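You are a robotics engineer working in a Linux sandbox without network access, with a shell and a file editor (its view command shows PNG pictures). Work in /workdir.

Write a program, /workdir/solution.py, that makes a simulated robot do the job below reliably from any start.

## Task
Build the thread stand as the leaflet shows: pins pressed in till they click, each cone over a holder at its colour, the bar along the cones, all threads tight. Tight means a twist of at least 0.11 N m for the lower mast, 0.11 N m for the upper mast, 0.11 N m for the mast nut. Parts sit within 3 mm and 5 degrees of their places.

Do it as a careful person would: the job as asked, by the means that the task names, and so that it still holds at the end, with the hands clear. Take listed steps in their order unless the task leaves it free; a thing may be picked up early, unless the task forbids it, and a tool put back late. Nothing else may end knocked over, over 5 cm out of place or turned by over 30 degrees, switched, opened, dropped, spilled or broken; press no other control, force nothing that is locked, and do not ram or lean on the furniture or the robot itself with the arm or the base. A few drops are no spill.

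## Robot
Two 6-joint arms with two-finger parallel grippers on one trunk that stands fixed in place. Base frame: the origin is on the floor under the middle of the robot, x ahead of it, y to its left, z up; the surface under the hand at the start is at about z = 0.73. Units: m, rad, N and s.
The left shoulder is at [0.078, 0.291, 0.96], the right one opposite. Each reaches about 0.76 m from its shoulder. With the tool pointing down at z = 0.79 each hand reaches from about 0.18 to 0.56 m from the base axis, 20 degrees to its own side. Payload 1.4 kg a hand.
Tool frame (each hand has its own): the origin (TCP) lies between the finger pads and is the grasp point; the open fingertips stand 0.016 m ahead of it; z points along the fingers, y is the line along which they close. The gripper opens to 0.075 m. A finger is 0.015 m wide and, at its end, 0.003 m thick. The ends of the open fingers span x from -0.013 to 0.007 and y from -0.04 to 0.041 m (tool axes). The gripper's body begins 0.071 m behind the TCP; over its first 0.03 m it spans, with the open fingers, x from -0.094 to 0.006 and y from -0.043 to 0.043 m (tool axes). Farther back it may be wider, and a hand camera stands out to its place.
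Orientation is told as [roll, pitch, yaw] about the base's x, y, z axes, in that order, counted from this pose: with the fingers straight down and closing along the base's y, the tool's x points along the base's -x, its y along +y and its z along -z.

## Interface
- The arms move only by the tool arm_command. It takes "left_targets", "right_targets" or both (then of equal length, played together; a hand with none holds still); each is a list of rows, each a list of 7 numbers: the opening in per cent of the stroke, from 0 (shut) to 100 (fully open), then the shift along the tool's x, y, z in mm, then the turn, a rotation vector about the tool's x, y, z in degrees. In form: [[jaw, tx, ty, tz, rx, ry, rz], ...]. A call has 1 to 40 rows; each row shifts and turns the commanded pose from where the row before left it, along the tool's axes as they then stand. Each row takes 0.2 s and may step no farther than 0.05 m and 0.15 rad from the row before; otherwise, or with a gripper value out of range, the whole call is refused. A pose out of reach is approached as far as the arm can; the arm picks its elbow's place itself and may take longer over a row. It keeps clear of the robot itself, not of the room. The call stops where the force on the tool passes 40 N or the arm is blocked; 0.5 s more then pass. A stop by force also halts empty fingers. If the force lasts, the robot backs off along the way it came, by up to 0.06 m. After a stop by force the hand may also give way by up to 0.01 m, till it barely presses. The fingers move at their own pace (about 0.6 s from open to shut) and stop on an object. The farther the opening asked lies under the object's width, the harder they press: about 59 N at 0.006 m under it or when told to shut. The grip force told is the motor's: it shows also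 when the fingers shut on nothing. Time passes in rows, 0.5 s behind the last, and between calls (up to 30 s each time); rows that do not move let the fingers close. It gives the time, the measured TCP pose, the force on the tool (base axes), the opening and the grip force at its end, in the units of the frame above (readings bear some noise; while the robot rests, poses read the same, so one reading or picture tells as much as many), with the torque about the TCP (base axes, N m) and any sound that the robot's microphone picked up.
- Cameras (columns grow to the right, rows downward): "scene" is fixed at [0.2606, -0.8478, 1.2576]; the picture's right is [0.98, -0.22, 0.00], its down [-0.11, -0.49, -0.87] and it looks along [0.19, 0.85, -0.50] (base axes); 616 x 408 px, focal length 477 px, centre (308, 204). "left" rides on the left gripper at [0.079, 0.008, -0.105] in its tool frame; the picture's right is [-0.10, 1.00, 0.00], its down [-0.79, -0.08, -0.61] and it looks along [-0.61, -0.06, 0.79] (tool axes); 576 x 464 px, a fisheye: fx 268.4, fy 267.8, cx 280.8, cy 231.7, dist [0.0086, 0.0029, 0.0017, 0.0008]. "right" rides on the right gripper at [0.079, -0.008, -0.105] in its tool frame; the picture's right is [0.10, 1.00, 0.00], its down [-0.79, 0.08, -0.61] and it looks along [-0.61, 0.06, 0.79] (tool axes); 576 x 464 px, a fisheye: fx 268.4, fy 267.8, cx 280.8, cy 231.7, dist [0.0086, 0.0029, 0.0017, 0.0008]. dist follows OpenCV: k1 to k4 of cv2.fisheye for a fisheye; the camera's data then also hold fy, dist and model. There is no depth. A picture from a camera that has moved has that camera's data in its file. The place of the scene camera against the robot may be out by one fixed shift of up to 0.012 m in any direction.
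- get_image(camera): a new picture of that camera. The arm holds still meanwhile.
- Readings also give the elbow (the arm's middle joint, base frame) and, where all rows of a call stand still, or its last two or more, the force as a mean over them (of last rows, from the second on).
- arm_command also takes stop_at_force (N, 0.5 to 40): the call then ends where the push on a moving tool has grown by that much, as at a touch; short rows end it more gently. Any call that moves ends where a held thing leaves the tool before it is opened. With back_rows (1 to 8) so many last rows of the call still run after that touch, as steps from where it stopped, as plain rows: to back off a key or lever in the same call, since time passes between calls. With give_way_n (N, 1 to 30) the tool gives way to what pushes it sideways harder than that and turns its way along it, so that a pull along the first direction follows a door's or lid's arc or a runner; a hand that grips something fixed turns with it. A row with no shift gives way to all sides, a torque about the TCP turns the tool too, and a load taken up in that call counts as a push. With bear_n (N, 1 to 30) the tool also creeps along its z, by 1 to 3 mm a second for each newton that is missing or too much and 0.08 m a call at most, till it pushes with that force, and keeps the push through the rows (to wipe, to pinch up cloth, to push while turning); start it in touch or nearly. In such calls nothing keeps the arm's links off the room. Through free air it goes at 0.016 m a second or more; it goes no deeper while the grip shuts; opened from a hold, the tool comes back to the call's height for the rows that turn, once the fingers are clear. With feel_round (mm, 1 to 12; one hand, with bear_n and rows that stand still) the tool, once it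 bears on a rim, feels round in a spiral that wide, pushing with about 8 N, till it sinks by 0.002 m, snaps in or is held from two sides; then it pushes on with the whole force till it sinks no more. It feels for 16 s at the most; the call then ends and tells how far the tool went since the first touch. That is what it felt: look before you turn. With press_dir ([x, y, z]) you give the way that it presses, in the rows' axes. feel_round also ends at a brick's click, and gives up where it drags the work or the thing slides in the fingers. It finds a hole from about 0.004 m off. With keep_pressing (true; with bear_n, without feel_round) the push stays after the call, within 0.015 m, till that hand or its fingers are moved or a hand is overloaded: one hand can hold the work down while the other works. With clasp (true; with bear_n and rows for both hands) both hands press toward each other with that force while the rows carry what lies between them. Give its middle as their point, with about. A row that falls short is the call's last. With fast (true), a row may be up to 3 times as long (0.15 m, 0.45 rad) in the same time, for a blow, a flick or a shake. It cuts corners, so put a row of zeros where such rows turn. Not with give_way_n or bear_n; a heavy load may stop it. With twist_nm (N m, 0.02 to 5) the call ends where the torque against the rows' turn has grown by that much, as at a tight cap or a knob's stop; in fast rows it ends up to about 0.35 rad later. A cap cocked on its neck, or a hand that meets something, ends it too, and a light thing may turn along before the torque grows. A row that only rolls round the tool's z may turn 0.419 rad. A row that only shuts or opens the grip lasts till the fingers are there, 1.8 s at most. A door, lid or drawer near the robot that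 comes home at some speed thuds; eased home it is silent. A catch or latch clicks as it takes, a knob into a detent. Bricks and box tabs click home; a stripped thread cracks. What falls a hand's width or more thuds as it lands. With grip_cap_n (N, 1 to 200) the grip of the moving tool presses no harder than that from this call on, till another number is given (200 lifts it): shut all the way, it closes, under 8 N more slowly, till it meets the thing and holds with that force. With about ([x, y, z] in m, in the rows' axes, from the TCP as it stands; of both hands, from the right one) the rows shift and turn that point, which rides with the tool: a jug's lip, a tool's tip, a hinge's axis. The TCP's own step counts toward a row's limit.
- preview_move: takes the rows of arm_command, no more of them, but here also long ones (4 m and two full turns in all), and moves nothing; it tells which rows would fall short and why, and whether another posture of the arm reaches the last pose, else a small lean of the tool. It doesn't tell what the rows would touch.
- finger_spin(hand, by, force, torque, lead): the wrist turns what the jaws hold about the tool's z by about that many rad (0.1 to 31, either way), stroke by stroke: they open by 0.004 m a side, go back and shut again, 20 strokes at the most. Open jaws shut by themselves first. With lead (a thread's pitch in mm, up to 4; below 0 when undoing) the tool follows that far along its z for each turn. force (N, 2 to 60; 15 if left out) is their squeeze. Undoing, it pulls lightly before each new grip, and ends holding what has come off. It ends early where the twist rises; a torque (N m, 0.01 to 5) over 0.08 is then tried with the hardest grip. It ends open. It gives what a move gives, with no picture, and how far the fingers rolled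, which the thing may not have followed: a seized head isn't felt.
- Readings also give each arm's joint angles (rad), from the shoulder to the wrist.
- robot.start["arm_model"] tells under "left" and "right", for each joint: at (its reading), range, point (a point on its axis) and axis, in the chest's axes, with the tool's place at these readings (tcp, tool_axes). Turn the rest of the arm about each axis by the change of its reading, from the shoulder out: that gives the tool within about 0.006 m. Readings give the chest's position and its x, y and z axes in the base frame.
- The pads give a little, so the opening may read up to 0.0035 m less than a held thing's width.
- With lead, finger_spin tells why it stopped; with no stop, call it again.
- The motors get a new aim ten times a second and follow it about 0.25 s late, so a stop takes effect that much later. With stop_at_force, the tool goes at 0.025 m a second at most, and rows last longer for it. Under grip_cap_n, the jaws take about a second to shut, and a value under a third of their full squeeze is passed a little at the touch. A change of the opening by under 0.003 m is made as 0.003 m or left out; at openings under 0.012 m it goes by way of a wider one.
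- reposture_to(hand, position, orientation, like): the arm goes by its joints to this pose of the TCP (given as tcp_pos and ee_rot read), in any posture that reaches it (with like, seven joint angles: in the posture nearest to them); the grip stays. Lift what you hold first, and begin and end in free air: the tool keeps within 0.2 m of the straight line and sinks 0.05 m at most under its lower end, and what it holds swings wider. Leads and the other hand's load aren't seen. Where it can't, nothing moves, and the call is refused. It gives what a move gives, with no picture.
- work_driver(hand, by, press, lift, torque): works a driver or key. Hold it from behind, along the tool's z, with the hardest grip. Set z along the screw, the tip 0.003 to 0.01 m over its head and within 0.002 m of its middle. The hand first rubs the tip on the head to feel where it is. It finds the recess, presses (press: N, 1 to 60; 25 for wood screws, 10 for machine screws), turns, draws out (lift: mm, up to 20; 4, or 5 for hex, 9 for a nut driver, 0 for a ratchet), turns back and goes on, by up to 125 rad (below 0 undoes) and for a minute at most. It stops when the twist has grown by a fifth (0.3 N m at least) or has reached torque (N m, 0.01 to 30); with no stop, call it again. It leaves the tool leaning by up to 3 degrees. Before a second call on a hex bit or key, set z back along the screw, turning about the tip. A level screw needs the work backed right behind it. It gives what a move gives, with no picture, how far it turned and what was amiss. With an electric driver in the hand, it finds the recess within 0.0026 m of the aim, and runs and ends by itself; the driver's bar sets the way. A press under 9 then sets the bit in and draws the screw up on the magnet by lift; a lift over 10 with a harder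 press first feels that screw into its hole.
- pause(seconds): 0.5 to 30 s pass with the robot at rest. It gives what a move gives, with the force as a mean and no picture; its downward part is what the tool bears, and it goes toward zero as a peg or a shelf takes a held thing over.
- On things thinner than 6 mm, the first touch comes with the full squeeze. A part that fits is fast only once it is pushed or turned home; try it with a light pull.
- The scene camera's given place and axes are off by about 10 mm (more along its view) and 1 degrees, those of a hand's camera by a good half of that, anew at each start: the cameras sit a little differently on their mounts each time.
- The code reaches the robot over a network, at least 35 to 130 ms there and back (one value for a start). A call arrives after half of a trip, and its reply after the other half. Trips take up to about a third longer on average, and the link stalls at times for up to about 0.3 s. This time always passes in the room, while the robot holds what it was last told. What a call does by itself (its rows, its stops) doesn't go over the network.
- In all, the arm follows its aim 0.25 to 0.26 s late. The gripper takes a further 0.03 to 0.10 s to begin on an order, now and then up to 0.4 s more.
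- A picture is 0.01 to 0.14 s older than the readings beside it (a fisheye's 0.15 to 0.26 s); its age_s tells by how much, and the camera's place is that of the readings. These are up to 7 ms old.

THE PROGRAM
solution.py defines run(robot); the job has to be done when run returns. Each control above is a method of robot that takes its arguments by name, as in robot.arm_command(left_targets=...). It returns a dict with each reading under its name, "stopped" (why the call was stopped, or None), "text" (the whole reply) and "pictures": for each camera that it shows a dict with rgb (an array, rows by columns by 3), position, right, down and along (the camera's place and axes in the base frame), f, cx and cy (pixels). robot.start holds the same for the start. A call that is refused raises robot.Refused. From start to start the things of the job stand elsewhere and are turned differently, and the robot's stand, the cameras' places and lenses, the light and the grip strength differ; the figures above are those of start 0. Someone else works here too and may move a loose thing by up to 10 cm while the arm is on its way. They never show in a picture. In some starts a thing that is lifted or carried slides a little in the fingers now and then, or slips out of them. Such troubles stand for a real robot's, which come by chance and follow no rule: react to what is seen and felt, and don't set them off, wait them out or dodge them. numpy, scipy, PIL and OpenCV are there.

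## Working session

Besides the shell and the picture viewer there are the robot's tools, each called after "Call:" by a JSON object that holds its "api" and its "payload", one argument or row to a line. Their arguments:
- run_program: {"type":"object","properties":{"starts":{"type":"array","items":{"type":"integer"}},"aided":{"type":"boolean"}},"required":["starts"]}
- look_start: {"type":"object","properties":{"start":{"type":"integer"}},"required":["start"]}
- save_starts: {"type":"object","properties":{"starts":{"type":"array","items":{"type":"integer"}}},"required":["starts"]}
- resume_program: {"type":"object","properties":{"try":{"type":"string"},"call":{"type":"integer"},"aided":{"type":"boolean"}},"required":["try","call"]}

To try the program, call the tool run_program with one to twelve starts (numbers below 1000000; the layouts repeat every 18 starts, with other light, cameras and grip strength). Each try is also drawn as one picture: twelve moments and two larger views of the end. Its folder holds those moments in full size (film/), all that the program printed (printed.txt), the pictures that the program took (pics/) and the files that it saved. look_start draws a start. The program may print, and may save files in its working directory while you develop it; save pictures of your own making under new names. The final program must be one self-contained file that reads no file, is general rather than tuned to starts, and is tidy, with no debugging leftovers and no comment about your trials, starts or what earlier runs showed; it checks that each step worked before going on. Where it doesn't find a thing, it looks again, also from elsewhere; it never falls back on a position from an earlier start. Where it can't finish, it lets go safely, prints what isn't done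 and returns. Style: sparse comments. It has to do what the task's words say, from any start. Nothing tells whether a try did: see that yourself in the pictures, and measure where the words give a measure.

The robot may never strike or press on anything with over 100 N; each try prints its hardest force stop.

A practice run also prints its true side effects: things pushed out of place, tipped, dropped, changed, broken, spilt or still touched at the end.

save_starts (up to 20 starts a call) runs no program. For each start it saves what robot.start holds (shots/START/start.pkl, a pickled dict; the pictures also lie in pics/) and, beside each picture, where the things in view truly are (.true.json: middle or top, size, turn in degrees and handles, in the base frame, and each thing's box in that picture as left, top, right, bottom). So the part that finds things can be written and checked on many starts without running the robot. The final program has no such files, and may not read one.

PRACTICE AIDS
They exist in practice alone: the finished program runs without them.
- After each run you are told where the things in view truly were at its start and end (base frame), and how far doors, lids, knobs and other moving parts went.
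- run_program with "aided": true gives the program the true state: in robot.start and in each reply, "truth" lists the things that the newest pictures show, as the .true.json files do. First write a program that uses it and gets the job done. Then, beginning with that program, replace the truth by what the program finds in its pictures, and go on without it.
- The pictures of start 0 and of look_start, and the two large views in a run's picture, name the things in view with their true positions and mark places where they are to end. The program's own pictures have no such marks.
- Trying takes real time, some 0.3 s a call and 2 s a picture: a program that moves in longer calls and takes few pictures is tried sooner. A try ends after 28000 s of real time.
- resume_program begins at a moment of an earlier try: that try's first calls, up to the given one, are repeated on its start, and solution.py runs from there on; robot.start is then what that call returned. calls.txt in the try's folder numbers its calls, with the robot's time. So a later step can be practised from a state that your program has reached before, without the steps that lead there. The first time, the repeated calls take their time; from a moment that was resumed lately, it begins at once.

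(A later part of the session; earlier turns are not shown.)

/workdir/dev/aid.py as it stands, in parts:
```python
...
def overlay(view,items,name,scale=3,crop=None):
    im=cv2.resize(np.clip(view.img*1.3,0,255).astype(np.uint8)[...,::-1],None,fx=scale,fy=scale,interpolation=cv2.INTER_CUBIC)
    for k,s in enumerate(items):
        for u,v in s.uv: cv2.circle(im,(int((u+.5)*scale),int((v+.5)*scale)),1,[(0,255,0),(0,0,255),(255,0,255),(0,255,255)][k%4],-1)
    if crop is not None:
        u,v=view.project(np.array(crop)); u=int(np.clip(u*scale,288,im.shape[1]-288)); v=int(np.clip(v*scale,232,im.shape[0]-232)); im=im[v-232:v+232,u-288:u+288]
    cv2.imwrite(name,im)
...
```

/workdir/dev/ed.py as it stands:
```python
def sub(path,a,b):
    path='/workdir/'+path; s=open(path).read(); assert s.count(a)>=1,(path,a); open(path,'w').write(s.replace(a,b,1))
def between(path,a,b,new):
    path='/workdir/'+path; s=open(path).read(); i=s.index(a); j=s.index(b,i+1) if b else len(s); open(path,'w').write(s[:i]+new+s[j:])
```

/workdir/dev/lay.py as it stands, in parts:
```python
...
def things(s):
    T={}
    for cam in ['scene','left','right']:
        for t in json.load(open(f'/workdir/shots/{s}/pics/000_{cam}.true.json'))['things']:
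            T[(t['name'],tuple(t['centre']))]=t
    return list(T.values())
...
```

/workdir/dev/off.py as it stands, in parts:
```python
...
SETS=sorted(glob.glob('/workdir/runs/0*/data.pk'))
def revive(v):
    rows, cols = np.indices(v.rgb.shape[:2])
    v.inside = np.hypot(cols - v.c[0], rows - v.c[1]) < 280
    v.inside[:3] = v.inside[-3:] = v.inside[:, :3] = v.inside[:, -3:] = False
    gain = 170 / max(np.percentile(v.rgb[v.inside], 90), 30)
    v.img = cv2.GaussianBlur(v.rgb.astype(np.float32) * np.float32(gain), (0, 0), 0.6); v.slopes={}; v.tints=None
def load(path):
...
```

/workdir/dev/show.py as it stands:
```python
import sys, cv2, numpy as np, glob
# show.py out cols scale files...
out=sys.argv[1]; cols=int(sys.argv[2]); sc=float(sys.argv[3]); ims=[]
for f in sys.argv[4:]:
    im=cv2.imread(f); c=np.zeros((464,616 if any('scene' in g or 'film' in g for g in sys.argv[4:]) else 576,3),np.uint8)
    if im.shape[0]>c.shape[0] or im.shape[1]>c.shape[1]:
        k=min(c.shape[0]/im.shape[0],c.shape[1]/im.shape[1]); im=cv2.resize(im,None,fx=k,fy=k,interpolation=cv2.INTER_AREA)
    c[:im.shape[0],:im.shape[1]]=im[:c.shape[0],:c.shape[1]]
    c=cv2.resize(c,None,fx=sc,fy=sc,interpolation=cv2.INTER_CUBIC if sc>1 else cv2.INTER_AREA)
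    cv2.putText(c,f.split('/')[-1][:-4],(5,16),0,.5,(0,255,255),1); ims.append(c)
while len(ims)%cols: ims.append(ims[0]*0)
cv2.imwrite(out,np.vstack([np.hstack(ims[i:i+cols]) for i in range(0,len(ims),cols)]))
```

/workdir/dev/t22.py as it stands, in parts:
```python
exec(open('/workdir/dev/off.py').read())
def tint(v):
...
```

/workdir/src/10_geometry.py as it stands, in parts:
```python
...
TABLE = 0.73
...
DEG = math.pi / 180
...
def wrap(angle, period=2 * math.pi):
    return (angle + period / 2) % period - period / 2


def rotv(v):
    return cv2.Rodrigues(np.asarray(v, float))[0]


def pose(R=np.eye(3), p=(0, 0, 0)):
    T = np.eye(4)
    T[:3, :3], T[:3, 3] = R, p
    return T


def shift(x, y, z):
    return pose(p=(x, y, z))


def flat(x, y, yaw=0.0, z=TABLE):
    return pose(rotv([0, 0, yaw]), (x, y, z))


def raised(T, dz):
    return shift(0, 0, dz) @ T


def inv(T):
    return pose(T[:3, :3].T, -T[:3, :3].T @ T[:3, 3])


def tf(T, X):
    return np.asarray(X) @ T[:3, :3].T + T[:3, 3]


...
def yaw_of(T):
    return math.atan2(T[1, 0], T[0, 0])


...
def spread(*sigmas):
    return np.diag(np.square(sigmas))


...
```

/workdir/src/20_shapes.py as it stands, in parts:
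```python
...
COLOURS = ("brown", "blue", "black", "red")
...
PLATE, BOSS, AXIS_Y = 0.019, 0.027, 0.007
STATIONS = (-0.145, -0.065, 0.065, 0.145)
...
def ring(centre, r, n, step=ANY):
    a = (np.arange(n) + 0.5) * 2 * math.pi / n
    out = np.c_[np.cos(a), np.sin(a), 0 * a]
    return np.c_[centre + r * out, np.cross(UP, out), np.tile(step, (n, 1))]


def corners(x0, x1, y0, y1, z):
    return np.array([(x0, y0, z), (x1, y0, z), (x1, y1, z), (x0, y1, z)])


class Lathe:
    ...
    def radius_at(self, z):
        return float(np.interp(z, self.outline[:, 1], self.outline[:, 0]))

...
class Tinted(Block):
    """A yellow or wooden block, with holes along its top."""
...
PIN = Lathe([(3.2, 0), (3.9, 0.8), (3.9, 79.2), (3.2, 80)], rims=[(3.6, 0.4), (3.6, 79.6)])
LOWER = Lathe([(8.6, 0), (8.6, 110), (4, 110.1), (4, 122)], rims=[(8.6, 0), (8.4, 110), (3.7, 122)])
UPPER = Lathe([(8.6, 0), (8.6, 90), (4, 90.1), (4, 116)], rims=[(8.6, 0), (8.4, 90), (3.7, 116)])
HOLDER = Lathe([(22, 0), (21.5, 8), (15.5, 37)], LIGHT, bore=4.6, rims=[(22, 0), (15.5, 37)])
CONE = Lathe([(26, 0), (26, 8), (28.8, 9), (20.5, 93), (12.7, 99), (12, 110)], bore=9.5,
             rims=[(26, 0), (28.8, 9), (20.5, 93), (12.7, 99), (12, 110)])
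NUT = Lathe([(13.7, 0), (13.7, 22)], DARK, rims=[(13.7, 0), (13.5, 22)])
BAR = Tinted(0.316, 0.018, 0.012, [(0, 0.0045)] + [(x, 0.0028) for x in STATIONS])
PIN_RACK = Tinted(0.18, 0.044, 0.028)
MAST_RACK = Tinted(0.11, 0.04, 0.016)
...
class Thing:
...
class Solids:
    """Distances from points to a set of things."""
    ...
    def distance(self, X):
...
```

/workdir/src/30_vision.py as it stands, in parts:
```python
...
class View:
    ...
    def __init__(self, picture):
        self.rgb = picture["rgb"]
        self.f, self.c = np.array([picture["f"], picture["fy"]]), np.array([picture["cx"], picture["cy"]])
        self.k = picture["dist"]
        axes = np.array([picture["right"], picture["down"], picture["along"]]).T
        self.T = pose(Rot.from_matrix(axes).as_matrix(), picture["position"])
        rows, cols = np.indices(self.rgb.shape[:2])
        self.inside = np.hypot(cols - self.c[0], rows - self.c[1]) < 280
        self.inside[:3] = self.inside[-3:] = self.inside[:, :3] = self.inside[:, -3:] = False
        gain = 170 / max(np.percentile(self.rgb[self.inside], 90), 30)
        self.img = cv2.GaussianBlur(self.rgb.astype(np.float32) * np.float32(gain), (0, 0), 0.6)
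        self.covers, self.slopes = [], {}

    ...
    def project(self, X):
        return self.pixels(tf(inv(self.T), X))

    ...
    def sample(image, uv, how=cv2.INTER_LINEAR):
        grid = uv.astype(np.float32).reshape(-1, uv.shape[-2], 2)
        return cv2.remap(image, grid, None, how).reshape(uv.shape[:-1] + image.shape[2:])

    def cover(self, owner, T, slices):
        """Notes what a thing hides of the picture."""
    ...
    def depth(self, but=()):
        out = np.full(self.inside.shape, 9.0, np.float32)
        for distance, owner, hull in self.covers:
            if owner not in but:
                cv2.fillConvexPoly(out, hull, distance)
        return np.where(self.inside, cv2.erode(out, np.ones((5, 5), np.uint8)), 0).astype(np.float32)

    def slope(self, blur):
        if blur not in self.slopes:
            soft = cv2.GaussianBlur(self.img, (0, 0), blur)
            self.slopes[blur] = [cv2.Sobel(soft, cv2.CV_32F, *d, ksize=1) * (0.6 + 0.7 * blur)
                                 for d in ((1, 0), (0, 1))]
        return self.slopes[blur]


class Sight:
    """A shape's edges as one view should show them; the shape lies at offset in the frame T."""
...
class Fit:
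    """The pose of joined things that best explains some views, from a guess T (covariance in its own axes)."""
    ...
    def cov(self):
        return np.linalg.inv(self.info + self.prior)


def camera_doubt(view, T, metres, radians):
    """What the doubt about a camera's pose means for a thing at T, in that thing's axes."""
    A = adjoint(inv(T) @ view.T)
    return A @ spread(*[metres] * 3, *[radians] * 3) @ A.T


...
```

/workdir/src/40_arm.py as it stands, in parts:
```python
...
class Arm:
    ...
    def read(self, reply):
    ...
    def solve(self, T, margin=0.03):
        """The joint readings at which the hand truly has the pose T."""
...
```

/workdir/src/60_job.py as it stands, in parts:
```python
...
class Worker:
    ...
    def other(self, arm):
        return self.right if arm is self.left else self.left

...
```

View /tmp/a.png

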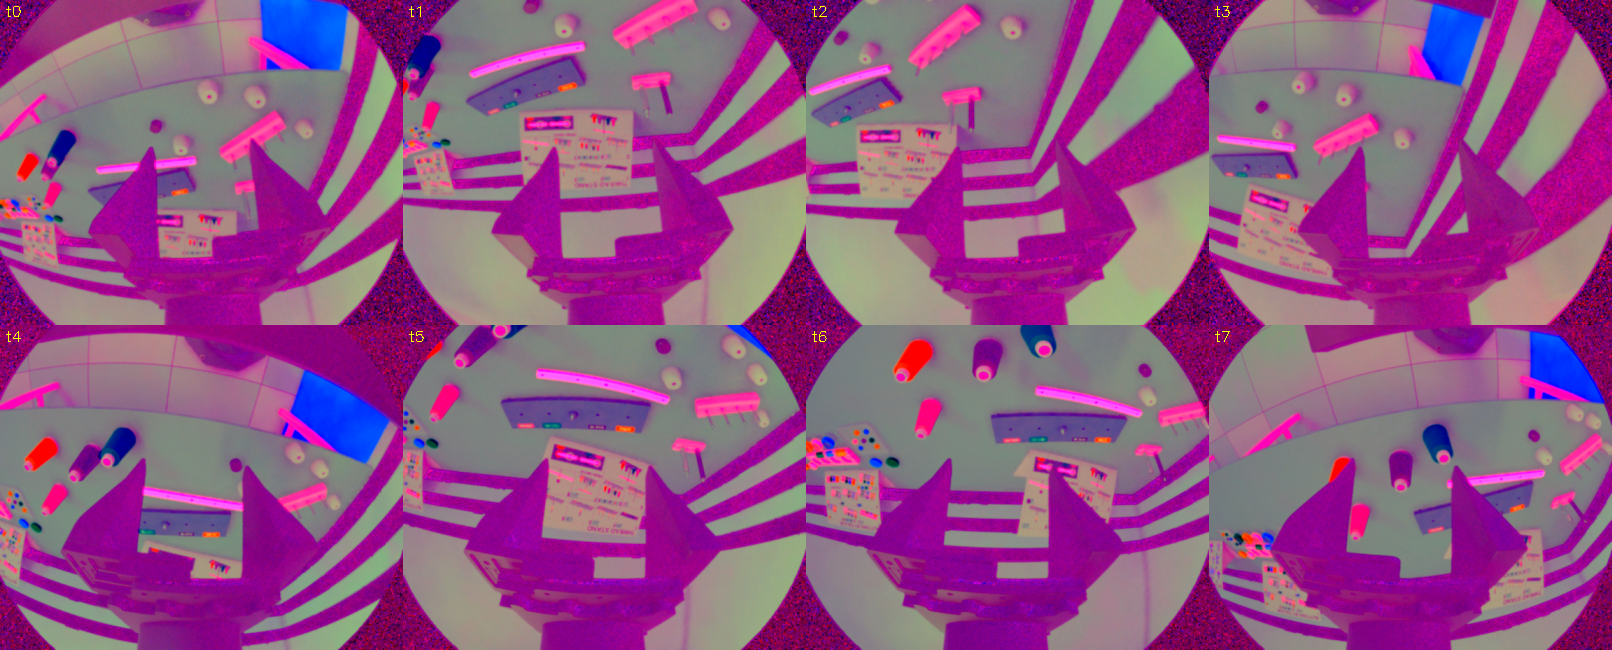

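```bash
cd /workdir; cat > src/35_finding.py <<'EOF'


# ---------------------------------------------------------------- finding things
# A paint is a tint against the bare table (lightness, red over blue, green over both, as logarithms) and its scatter.

PAINTS = {"table": ((0, 0, 0), (0.1, 0.02, 0.012)), "plate": ((-0.47, -0.07, 0.02), (0.12, 0.025, 0.015)),
          "cream": ((0.15, 0.09, 0.005), (0.2, 0.022, 0.015)), "wood": ((-0.5, 0.46, 0.07), (0.25, 0.06, 0.02)),
          "yellow": ((-0.3, 1.25, 0.42), (0.3, 0.3, 0.12)), "steel": ((-0.32, 0.02, 0.005), (0.1, 0.03, 0.015)),
          "dark": ((-1.2, 0.015, 0), (0.28, 0.04, 0.025)), "black": ((-1.85, -0.02, 0), (0.3, 0.07, 0.04)),
          "brown": ((-1.5, 0.6, -0.01), (0.3, 0.1, 0.04)), "blue": ((-1.0, -0.62, 0.01), (0.35, 0.1, 0.04)),
          "red": ((-1.5, 1.04, -0.57), (0.35, 0.15, 0.08))}
CELL = 0.004
CELLS = np.moveaxis(np.mgrid[0.12:0.82:CELL, -0.68:0.68:CELL], 0, -1)


def likeness(tints, paint):
    mean, scatter = np.float32(PAINTS[paint])
    return 1 / (1 + (np.square((tints - mean) / scatter).sum(-1) / 8) ** 2)


def evidence(views, X, paint, but=()):
    """For points: 1 where all views show this paint there, -1 where they show bare table. Also how many views told."""
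    total, count = np.zeros(X.shape[:-1]), np.zeros(X.shape[:-1])
    for view in views:
        uv = view.project(X)
        free = view.sample(view.depth(but), uv, cv2.INTER_NEAREST) > norm(X - view.T[:3, 3], axis=-1)
        tints = view.sample(view.tints(), uv)
        total += free * (likeness(tints, paint) - likeness(tints, "table"))
        count += free
    return total / (count + 0.5), count


def sweep(views, paint, outline, z, yaws=(0.0,), allowed=True):
    """Places on the table where a flat cut through a thing, at the height z, would explain the colours seen."""
    seen, count = evidence(views, np.dstack([CELLS, np.full(CELLS.shape[:2], TABLE + z)]), paint)
    seen = seen.astype(np.float32)
    filled, half = np.maximum(seen, 0) ** 2, int(norm(outline, axis=1).max() / CELL) + 6
    near = np.moveaxis(np.mgrid[-half:half + 1, -half:half + 1], 0, -1) * CELL
    sides = np.roll(outline, -1, 0) - outline
    normals = sides[:, ::-1] * (1, -1) / norm(sides, axis=1, keepdims=True)

    def outside(P):
        return (P @ normals.T - (outline * normals).sum(1)).max(-1)

    scores = []
    for yaw in yaws:
        gap = outside(near @ rotv([0, 0, yaw])[:2, :2])
        core, rim = np.float32(gap < max(-0.002, gap.min() + 0.0025)), np.float32((gap > 0.005) & (gap < 0.016))
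        scores.append(cv2.filter2D(seen, -1, core / core.sum(), borderType=cv2.BORDER_CONSTANT)
                      - 1.5 * cv2.filter2D(filled, -1, rim / rim.sum(), borderType=cv2.BORDER_CONSTANT))
    best, turn = np.where(allowed, np.max(scores, 0), -1), np.argmax(scores, 0)
    while best.max() > 0.15:
        cell = np.unravel_index(best.argmax(), best.shape)
        p, yaw = CELLS[cell], yaws[turn[cell]]
        for _ in range(2):
            own = outside((CELLS - p) @ rotv([0, 0, yaw])[:2, :2]) < 0.006
            weight = filled[own] + 1e-9
            p = np.average(CELLS[own], 0, weight)
            (xx, xy), (_, yy) = np.cov(CELLS[own].T, aweights=weight)
            yaw += wrap(math.atan2(2 * xy, xx - yy) / 2 - yaw, math.pi) * (len(yaws) > 1)
        yield float(best[cell]), flat(*p, yaw)
        best[outside((CELLS - CELLS[cell]) @ rotv([0, 0, yaw])[:2, :2]) < 0.02] = -1


def standing(views, shape, paint, allowed=True):
    if isinstance(shape, Lathe):
        z = 0.45 * shape.height
        return sweep(views, paint, ring((0, 0, 0), shape.radius_at(z), 12)[:, :2], z, allowed=allowed)
    z = shape.height - 0.004 * (paint != "plate")
    return sweep(views, paint, corners(-shape.x, shape.x, -shape.y, shape.y, 0)[:, :2], z, np.arange(45) * 4 * DEG, allowed)


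def label_order(sightings):
    """The colours of the base's labels, from views of it and its pose in each."""
    cost = np.zeros((4, 4))
    for view, T in sightings:
        for k, x in enumerate(STATIONS):
            X = tf(T, np.mgrid[x - 0.022:x + 0.0221:0.002, -0.048:-0.0359:0.002, PLATE:1].reshape(3, -1).T)
            uv = view.project(X)
            if np.all(view.sample(view.depth(), uv, cv2.INTER_NEAREST) > norm(X - view.T[:3, 3], axis=1) - 0.04):
                tints = view.sample(view.tints(), uv)
                hue = tints[tints[:, 0] < np.median(tints[:, 0])].mean(0)[1:]
                cost[k] += [norm((hue - 0.7 * np.array(PAINTS[c][0][1:])) * (1, 2)) for c in COLOURS]
    return tuple(COLOURS[c] for c in min(itertools.permutations(range(4)), key=lambda order: cost[range(4), order].sum()))
EOF
python3 - <<'EOF'
import sys; sys.path.insert(0,'dev')
from ed import *
sub('src/30_vision.py','self.covers, self.slopes = [], {}','self.covers, self.slopes, self.tinted = [], {}, None')
sub('src/30_vision.py','    def slope(self, blur):','''    def tints(self):
        """Each pixel's colour against that of the bare table."""
        if self.tinted is None:
            L = np.log(self.img + 4)
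            F = np.dstack([L.mean(-1), L[..., 0] - L[..., 2], L[..., 1] - (L[..., 0] + L[..., 2]) / 2])
            uv = np.moveaxis(np.indices(F.shape[:2])[::-1], 0, -1)
            place = (uv - self.c) / 280
            basis = np.dstack([np.ones(F.shape[:2]), place, (place ** 2).sum(-1)])
            rays = self.rays(uv[::4, ::4])
            X = self.T[:3, 3] + rays * (self.T[2, 3] - TABLE) / np.maximum(-rays[..., 2:], 1e-3)
            bare = (np.abs(X[..., 0] - 0.5) < 0.17) & (np.abs(X[..., 1]) < 0.46) & (self.depth()[::4, ::4] > 1)
            A, S = basis[::4, ::4][bare], F[::4, ::4][bare]
            model = np.zeros((4, 3))
            model[0] = np.median(S if len(S) > 50 else F[self.inside], 0)
            for width in (3, 2, 1.5, 1) if len(S) > 50 else ():
                w = A / (1 + np.square((S - A @ model) / (0.1, 0.03, 0.02) / width).sum(1, keepdims=True)) ** 2
                model = np.linalg.solve(w.T @ A + np.diag([0, 2, 2, 2]), w.T @ S)
            self.tinted = (F - basis @ model).astype(np.float32)
        return self.tinted

    def slope(self, blur):''')
sub('dev/off.py','v.tints=None','v.tinted=None')
EOF
cat > dev/t23.py <<'EOF'
exec(open('/workdir/dev/off.py').read())
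import itertools
KINDS=[(CONE,c,c+' thread cone',1) for c in COLOURS]+[(BAR,'yellow','thread guide bar',1),(PIN_RACK,'wood','pin rack',1),(MAST_RACK,'wood','mast rack',1),(HOLDER,'cream','cone holder',4),(NUT,'dark','mast nut',1)]
for f in SETS:
    d=load(f); w=d['w']; V=d['sv']; t0=time.time(); w.things=[w.base]; out=f.split('/')[-2]+' '
    for sh,paint,name,n in KINDS:
        for v in V: w.cover(v)
        allowed=Solids(w.things).distance(np.dstack([CELLS,np.full(CELLS.shape[:2],TABLE+.005)]))>.005
        c=list(itertools.islice(standing(V,sh,paint,allowed),n+1)); out+='| '+name[:3]+' '
        for k,(s,T) in enumerate(c):
            tr=[t for t in d['things'] if t.name==name]
            if k<n:
                w.things.append(Thing(name,sh,T))
                if tr:
                    t=min(tr,key=lambda t:norm(t.p-T[:3,3])); out+='%d:%.0f'%(s*100,norm(t.p-T[:3,3])*1e3)+('/%.1f'%(wrap(yaw_of(T)-yaw_of(t.T),math.pi)/DEG) if not isinstance(sh,Lathe) else '')+' '
                else: out+='%d@%.2f,%.2f '%(s*100,*T[:2,3])
            else: out+='(%d@%.2f,%.2f) '%(s*100,*T[:2,3])
    print(out,'%.1fs'%(time.time()-t0))
EOF
python3 dev/t23.py
```

```text
025_start18 | bro 62:4 (18@0.49,-0.40) | blu 62:3 | bla 67:4 (45@0.14,0.55) | red 59:4 | thr 88:2/0.5 (15@0.43,-0.01) | pin 80:9/1.8 (37@0.52,0.27) | mas 77:12/1.7 (17@0.26,-0.63) | con 71:4 70:5 69:2 67:6 (51@0.80,-0.14) | mas 90@0.52,-0.03 (57@0.79,0.13)  3.4s
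025_start23 | bro 66:7 (27@0.65,-0.28) | blu 80:4 | bla 64:2 (44@0.79,0.59) | red 58:3 (33@0.51,-0.43) | thr 86:4/0.0 | pin 78:5/-1.2 (37@0.65,0.28) | mas 75:9/-0.4 (17@0.34,0.40) | con 74:4 70:4 69:2 62:1 (57@0.81,0.13) | mas 88@0.47,0.10 (47@0.14,-0.30)  3.1s
026_start19 | bro 48:11 (23@0.48,-0.48) | blu 73:5 | bla 62:4 (49@0.79,0.49) | red 58:2 | thr 83:3/1.1 | pin 82:9/1.5 (25@0.66,0.18) | mas 75:12/2.8 | con 72:4 71:3 70:3 70:5 (59@0.80,0.13) | mas 80@0.61,-0.36 (65@0.81,-0.13)  3.3s
026_start20 | bro 59:1 (28@0.55,-0.42) | blu 61:6 | bla 67:5 (43@0.79,0.49) | red 55:4 (44@0.42,-0.52) | thr 89:2/-0.4 (27@0.80,-0.10) | pin 84:5/-0.2 (24@0.61,0.20) | mas 75:10/2.7 (17@0.79,-0.10) | con 72:1 72:1 69:2 67:1 (48@0.70,0.11) | mas 83@0.34,-0.07 (57@0.76,-0.13)  3.1s
026_start21 | bro 71:7 (22@0.77,-0.31) | blu 72:4 | bla 72:0 (42@0.79,0.54) | red 57:5 | thr 85:3/-0.6 (31@0.43,0.06) | pin 80:3/0.4 (43@0.56,0.26) | mas 76:6/2.3 | con 68:6 68:5 66:4 62:8 (47@0.75,-0.31) | mas 81:2 (59@0.81,-0.05)  3.1s
026_start22 | bro 59:6 (20@0.65,-0.43) | blu 74:2 | bla 62:2 (50@0.80,0.48) | red 58:5 | thr 85:1/0.4 (33@0.48,-0.09) | pin 84:5/1.0 (27@0.63,0.24) | mas 75:11/1.2 | con 71:2 68:2 51:428 51:2 (45@0.79,-0.07) | mas 84@0.61,-0.35 (51@0.14,-0.36)  3.1s
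026_start25 | bro 63:4 (16@0.69,-0.10) | blu 55:3 | bla 75:1 (41@0.79,0.65) | red 50:5 (27@0.22,-0.37) | thr 77:3/-0.2 (28@0.75,-0.04) | pin 70:8/2.3 | mas 50:22/-5.7 | con 65:2 62:2 57:637 50:2 (49@0.68,-0.12) | mas 77:1 (61@0.56,-0.66)  3.1s
026_start26 | bro 56:1 (20@0.46,-0.47) | blu 71:5 | bla 72:3 (44@0.15,0.66) | red 59:3 (15@0.34,-0.48) | thr 88:2/0.4 | pin 83:7/0.2 (16@0.58,0.25) | mas 57:18/11.4 | con 71:3 70:0 70:2 64:4 (49@0.80,0.14) | mas 82:1 (54@0.13,0.47)  3.1s
026_start29 | bro 50:6 (44@0.56,-0.50) | blu 71:6 | bla 65:14 (48@0.79,0.47) | red 53:19 (42@0.42,-0.52) | thr 83:3/-0.1 (17@0.54,-0.05) | pin 84:2/-1.0 (24@0.69,0.21) | mas 75:9/-0.2 | con 69:2 67:4 66:4 65:2 (49@0.78,-0.21) | mas 88@0.42,-0.01 (52@0.14,0.47)  3.2s
026_start35 | bro 63:2 (22@0.49,-0.40) | blu 70:5 | bla 69:0 (42@0.79,0.53) | red 57:9 (16@0.41,-0.49) | thr 87:1/-0.6 (31@0.45,-0.03) | pin 81:2/-0.8 (24@0.66,0.23) | mas 73:10/6.5 (15@0.44,0.15) | con 71:4 69:4 66:4 65:4 (47@0.78,-0.20) | mas 80@0.33,-0.05 (59@0.16,0.47)  3.0s
```

```bash
cd /workdir; python3 - <<'EOF'
import sys; sys.path.insert(0,'dev')
from ed import *
between('src/35_finding.py','def sweep(','def label_order','''def cells_at(z):
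    return np.dstack([CELLS, np.full(CELLS.shape[:2], TABLE + z)])


def bare_table(views):
    """How surely each cell was seen to be bare table."""
    bare = [evidence([view], cells_at(0), "table", None)[0] for view in views]
    return np.float32(np.minimum(np.sum(bare, 0), 1))


def sweep(views, bare, paint, outline, z, yaws=(0.0,), allowed=True):
    """Places on the table where a flat cut through a thing, at the height z, would explain the colours seen."""
    seen = evidence(views, cells_at(z), paint)[0].astype(np.float32)
    filled, half = np.maximum(seen, 0) ** 2, int(norm(outline, axis=1).max() / CELL) + 10
    near = np.moveaxis(np.mgrid[-half:half + 1, -half:half + 1], 0, -1) * CELL
    sides = np.roll(outline, -1, 0) - outline
    normals = sides[:, ::-1] * (1, -1) / norm(sides, axis=1, keepdims=True)

    def outside(P):
        return (P @ normals.T - (outline * normals).sum(1)).max(-1)

    def mean(image, mask):
        return cv2.filter2D(image, -1, np.float32(mask / mask.sum()), borderType=cv2.BORDER_CONSTANT)

    scores = []
    for yaw in yaws:
        gap = outside(near @ rotv([0, 0, yaw])[:2, :2])
        score = mean(seen, gap < max(-0.002, gap.min() + 0.0025)) - 1.5 * mean(filled, (gap > 0.005) & (gap < 0.016))
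        scores.append(score * np.minimum(2.5 * mean(bare, (gap > 0.008) & (gap < 0.035)), 1))
    best, turn = np.where(allowed, np.max(scores, 0), -1), np.argmax(scores, 0)
    while best.max() > 0.15:
        cell = np.unravel_index(best.argmax(), best.shape)
        p, yaw = CELLS[cell], yaws[turn[cell]]
        for _ in range(2):
            own = outside((CELLS - p) @ rotv([0, 0, yaw])[:2, :2]) < 0.006
            weight = filled[own] + 1e-9
            p = np.average(CELLS[own], 0, weight)
            (xx, xy), (_, yy) = np.cov(CELLS[own].T, aweights=weight)
            yaw += wrap(math.atan2(2 * xy, xx - yy) / 2 - yaw, math.pi) * (len(yaws) > 1)
        yield float(best[cell]), flat(*p, yaw)
        best[outside((CELLS - CELLS[cell]) @ rotv([0, 0, yaw])[:2, :2]) < 0.02] = -1


def standing(views, bare, shape, paint, allowed=True, foot=0.0):
    if isinstance(shape, Lathe):
        z, yaws = 0.45 * shape.height, (0.0,)
        outline = ring((0, 0, 0), shape.radius_at(z), 12)
    else:
        z, yaws = shape.height - 0.004 * (paint != "plate"), np.arange(45) * 4 * DEG
        outline = corners(-shape.x, shape.x, -shape.y, shape.y, 0)
    for score, T in sweep(views, bare, paint, outline[:, :2], foot + z, yaws, allowed):
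        yield score, raised(T, foot)


def confirm(views, thing, slack, turn=0.03):
    """Fits a thing's edges in the views that show most of it. Gives the mean score and the pose."""
    sizes = [(len(s.E) * s.share / norm(v.T[:3, 3] - thing.p), k) for k, v in enumerate(views)
             for s in [Sight(v, v.depth([thing]), thing.shape, thing.T)] if s.share > 0.4]
    best = [views[k] for _, k in sorted(sizes, reverse=True)[:3]]
    if not best:
        return 0.0, thing.T
    T = Fit(best, [thing], thing.T, spread(slack, slack, 0.0005, 0.002, 0.002, turn)).T
    cov = spread(0.001, 0.001, 0.0005, 0.002, 0.002, 0.005)
    return float(np.mean([Fit([v], [thing], T, cov + camera_doubt(v, T, 0.001, 0.002), False).score for v in best])), T


''')
between('src/35_finding.py','def evidence(','def cells_at','''def evidence(views, X, paint, against="table", but=()):
    """For points: 1 where all views show this paint there, -1 where they show the other. Also how many views told."""
    total, count = np.zeros(X.shape[:-1]), np.zeros(X.shape[:-1])
    for view in views:
        uv = view.project(X)
        free = view.sample(view.depth(but), uv, cv2.INTER_NEAREST) > norm(X - view.T[:3, 3], axis=-1)
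        tints = view.sample(view.tints(), uv)
        total += free * (likeness(tints, paint) - (likeness(tints, against) if against else 0))
        count += free
    return total / (count + 0.5), count


''')
EOF
cat > dev/t23.py <<'EOF'
exec(open('/workdir/dev/off.py').read())
import itertools
KINDS=[(CONE,c,c+' thread cone',1,0) for c in COLOURS]+[(BAR,'yellow','thread guide bar',1,0),(LOWER,'dark','lower mast',1,.016),(PIN_RACK,'wood','pin rack',1,0),(MAST_RACK,'wood','mast rack',1,0),(HOLDER,'cream','cone holder',4,0),(NUT,'dark','mast nut',1,0)]
for f in SETS:
    d=load(f); w=d['w']; V=d['sv']; t0=time.time(); w.things=[w.base]; out=f.split('/')[-2][-2:]+' '
    for v in V: w.cover(v)
    bare=bare_table(V)
    def err(name,T,sh):
        tr=[t for t in d['things'] if t.name==name]
        if not tr: return '?'
        t=min(tr,key=lambda t:norm(t.p-T[:3,3])); return '%.0f'%(norm(t.p-T[:3,3])*1e3)+('/%.1f'%(wrap(yaw_of(T)-yaw_of(t.T),math.pi)/DEG) if not isinstance(sh,Lathe) else '')
    for sh,paint,name,n,foot in KINDS:
        for v in V: w.cover(v)
        allowed=Solids(w.things).distance(cells_at(.005))>.005
        c=list(itertools.islice(standing(V,bare,sh,paint,allowed,foot),n+1)); out+='| '+name[:3]+' '
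        for k,(s,T) in enumerate(c):
            e,T=confirm(V,Thing(name,sh,T),.007)
            if k<n: w.things.append(Thing(name,sh,T)); out+='%d,%d:'%(s*100,e*100)+err(name,T,sh)+' '
            else: out+='(%d,%d) '%(s*100,e*100)
    for v in V: w.cover(v)
    rack=[t for t in w.things if t.shape is PIN_RACK][0]; out+='\n    pins '
    for x in(-.066,-.022,.022,.066,0,.044):
        e,T=confirm(V,Thing('p',PIN,rack.T@shift(x,0,.006)),.003); out+='%d:'%(e*100)+err('spool pin',T,PIN)+' '
    rack=[t for t in w.things if t.shape is MAST_RACK][0]; low=[t for t in w.things if t.shape is LOWER][0]; x=tf(inv(rack.T),low.p); out+=str(x*1e3)
    for dx in(-.06,-.03):
        e,T=confirm(V,Thing('p',UPPER,rack.T@shift(x[0]+dx*np.sign(x[0]),x[1],.016)),.005); out+=' %d:'%(e*100)+err('upper mast',T,PIN)+' '
    print(out,'%.1fs'%(time.time()-t0))
    if f in SETS[6:8]:
        for k in(1,2,5):
            v=V[k]; w.things=[]; w.cover(v); overlay(v,[Sight(v,v.depth(),rack.shape,rack.T)],f'/tmp/m{f[-10:-8]}{k}.png',6,rack.p)
EOF
python3 dev/t23.py; python3 dev/show.py /tmp/a.png 3 0.8 /tmp/m2*.png
```

```text
18 | bro 62,80:5 (18,79) | blu 62,81:4 | bla 67,76:3 (36,7) | red 61,85:5 | thr 88,88:2/0.3 (15,59) | low 63,86:1 (61,34) | pin 80,61:2/0.4 (37,7) | mas 68,46:7/0.7 (17,12) | con 71,70:3 70,81:3 68,71:3 67,71:4 (51,33) | mas 90,75:? (43,39) 
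    pins 76:3 76:2 66:3 62:3 18:17 21:16 [29.7  -5.99 16.02] 75:1  15:39  7.0s
23 | bro 66,68:1 (27,26) | blu 80,82:2 | bla 64,73:1 (39,9) | red 58,81:2 (33,81) | thr 86,88:2/-0.2 | low 67,85:5 (57,34) | pin 78,55:4/-0.7 (37,10) | mas 66,40:3/0.4 (20,81) | con 74,74:3 70,72:4 69,76:2 62,70:5 (33,14) | mas 88,77:? (33,21) 
    pins 75:3 75:3 70:3 72:4 39:7 38:8 [30.39 -7.3  16.13] 81:4  5:38  8.0s
19 | bro 48,65:6 (23,63) | blu 73,82:4 | bla 62,69:4 (45,10) | red 58,75:5 | thr 83,78:3/1.0 | low 56,33:410 (54,38) | pin 82,60:4/0.3 (25,16) | mas 75,37:9/2.3 (15,3) | con 72,74:4 71,75:5 70,70:4 70,68:4 (59,32) | mas 80,65:? (64,35) 
    pins 82:4 66:3 76:4 71:4 36:10 35:9 [-382.27  -13.51   16.12] 25:281  29:328  8.1s
20 | bro 59,73:1 (28,73) | blu 61,82:0 | bla 67,82:1 (42,8) | red 55,79:2 (44,79) | thr 89,83:1/-0.4 (15,53) | low 62,35:434 (57,41) | pin 84,57:2/-0.3 (24,15) | mas 75,37:5/1.2 | con 72,74:2 72,74:1 69,72:3 67,76:1 (49,24) | mas 83,80:? (55,40) 
    pins 79:2 77:2 68:2 59:2 35:8 32:11 [-390.42 -114.58   16.18] 30:312  30:345  8.6s
21 | bro 71,64:1 (22,35) | blu 72,82:1 | bla 72,68:1 (37,12) | red 57,76:2 | thr 85,76:2/-0.7 (31,55) | low 63,87:3 (61,28) | pin 80,60:3/-0.1 (43,19) | mas 68,45:1/0.1 | con 68,70:4 68,70:3 66,74:2 62,68:5 (47,22) | mas 81,69:2 (59,43) 
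    pins 81:3 78:3 72:3 69:3 40:8 39:8 [31.29 -3.64 16.29] 75:3  10:42  7.8s
22 | bro 59,71:4 (20,71) | blu 74,86:2 | bla 62,80:3 (49,11) | red 58,79:4 | thr 85,80:1/0.3 (33,49) | low 66,76:2 (62,26) | pin 84,49:1/0.3 (28,12) | mas 65,37:6/0.6 | con 71,67:1 68,65:1 51,25:430 51,72:1 (45,22) | mas 84,72:? (44,45) 
    pins 72:1 73:1 67:1 62:2 36:9 24:14 [32.05 -4.43 16.19] 57:2  7:36  7.9s
25 | bro 63,81:4 (16,37) | blu 55,82:3 | bla 75,78:2 (35,11) | red 50,87:4 (28,89) | thr 77,82:1/-0.1 (20,22) | low 63,45:484 (62,30) | pin 70,54:1/0.7 | mas 50,15:4/-5.6 | con 65,77:0 62,79:1 50,76:1 49,26:527 (48,25) | mas 77,79:2 (61,36) 
    pins 62:1 62:2 63:2 65:3 34:21 42:21 [-123.89 -458.23   15.8 ] 26:452  31:465  7.7s
26 | bro 56,83:4 (20,83) | blu 71,83:5 | bla 72,82:5 (38,13) | red 59,83:7 (15,83) | thr 88,81:3/0.4 | low 60,35:553 (56,85) | pin 83,54:3/0.1 (16,6) | mas 57,15:5/11.2 | con 71,75:3 70,72:3 70,69:3 64,75:4 (49,18) | mas 82,79:2 (45,25) 
    pins 76:1 69:1 66:2 61:2 34:9 32:9 [-390.96 -368.84   15.98] 32:481  36:504  7.7s
29 | bro 50,72:2 (44,72) | blu 71,84:2 | bla 65,81:1 (46,11) | red 53,77:2 (42,77) | thr 83,80:2/-0.2 (17,51) | low 56,30:382 (55,33) | pin 84,48:4/-0.9 (24,14) | mas 75,28:7/0.0 | con 69,69:3 67,67:4 66,68:4 65,69:4 (49,21) | mas 88,74:? (48,22) 
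    pins 80:6 69:4 54:4 50:4 22:18 11:21 [-340.89  -81.77   15.89] 28:266  32:286  8.1s
35 | bro 63,68:1 (22,68) | blu 70,78:0 | bla 69,61:2 (36,16) | red 57,75:1 (16,75) | thr 87,86:3/-0.4 (31,59) | low 70,86:1 (54,26) | pin 81,51:3/-0.6 (25,12) | mas 65,22:1/7.9 (18,6) | con 71,74:3 69,71:3 66,71:2 65,68:4 (47,26) | mas 80,73:? (53,41) 
    pins 71:2 75:4 74:2 69:3 38:7 39:7 [31.53 -5.91 16.14] 68:5  33:41  7.8s
```

View /tmp/a.png

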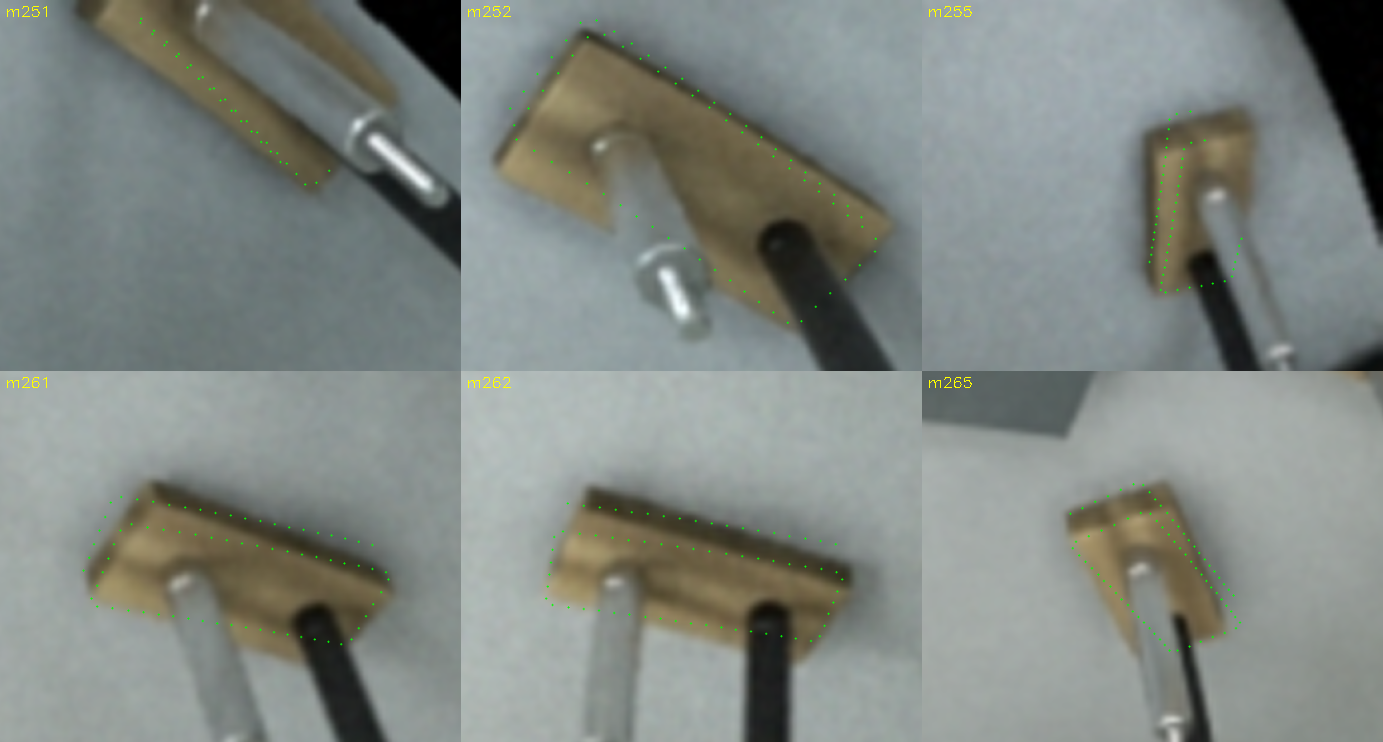

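```bash
cd /workdir; cat > dev/t24.py <<'EOF'
exec(open('/workdir/dev/off.py').read())
D=[load(f) for f in SETS[:5]]
for name,dims in (('mast rack',[(l,wd,h) for l in(.106,.11,.114) for wd in(.048,.05,.054) for h in(.014,.016)]),('pin rack',[(.18,.044,.028),(.176,.044,.028),(.18,.04,.028),(.18,.046,.028),(.18,.044,.026)])):
  for dm in dims:
    S=[]
    for d in D:
        w=d['w']; t=[t for t in d['things'] if t.name==name][0]; t.shape=Tinted(*dm); w.things=d['things']
        for v in d['sv']: w.cover(v)
        S.append(confirm(d['sv'],t,.003)[0])
    print(name,dm,'%.2f'%np.mean(S))
EOF
python3 dev/t24.py | sort -k6 | awk '{printf "%s; ", $0}'
```

```text
mast rack (0.114, 0.054, 0.016) 0.39; mast rack (0.106, 0.054, 0.016) 0.44; mast rack (0.114, 0.054, 0.014) 0.45; mast rack (0.11, 0.054, 0.016) 0.46; mast rack (0.114, 0.048, 0.016) 0.46; mast rack (0.114, 0.05, 0.016) 0.46; mast rack (0.106, 0.048, 0.016) 0.50; mast rack (0.106, 0.05, 0.016) 0.50; mast rack (0.114, 0.048, 0.014) 0.50; mast rack (0.106, 0.054, 0.014) 0.51; mast rack (0.11, 0.05, 0.016) 0.52; mast rack (0.114, 0.05, 0.014) 0.52; mast rack (0.11, 0.048, 0.016) 0.53; mast rack (0.11, 0.054, 0.014) 0.53; pin rack (0.18, 0.04, 0.028) 0.54; pin rack (0.18, 0.046, 0.028) 0.56; mast rack (0.106, 0.048, 0.014) 0.57; mast rack (0.106, 0.05, 0.014) 0.58; mast rack (0.11, 0.048, 0.014) 0.60; mast rack (0.11, 0.05, 0.014) 0.60; pin rack (0.176, 0.044, 0.028) 0.61; pin rack (0.18, 0.044, 0.026) 0.62; pin rack (0.18, 0.044, 0.028) 0.64; 
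```

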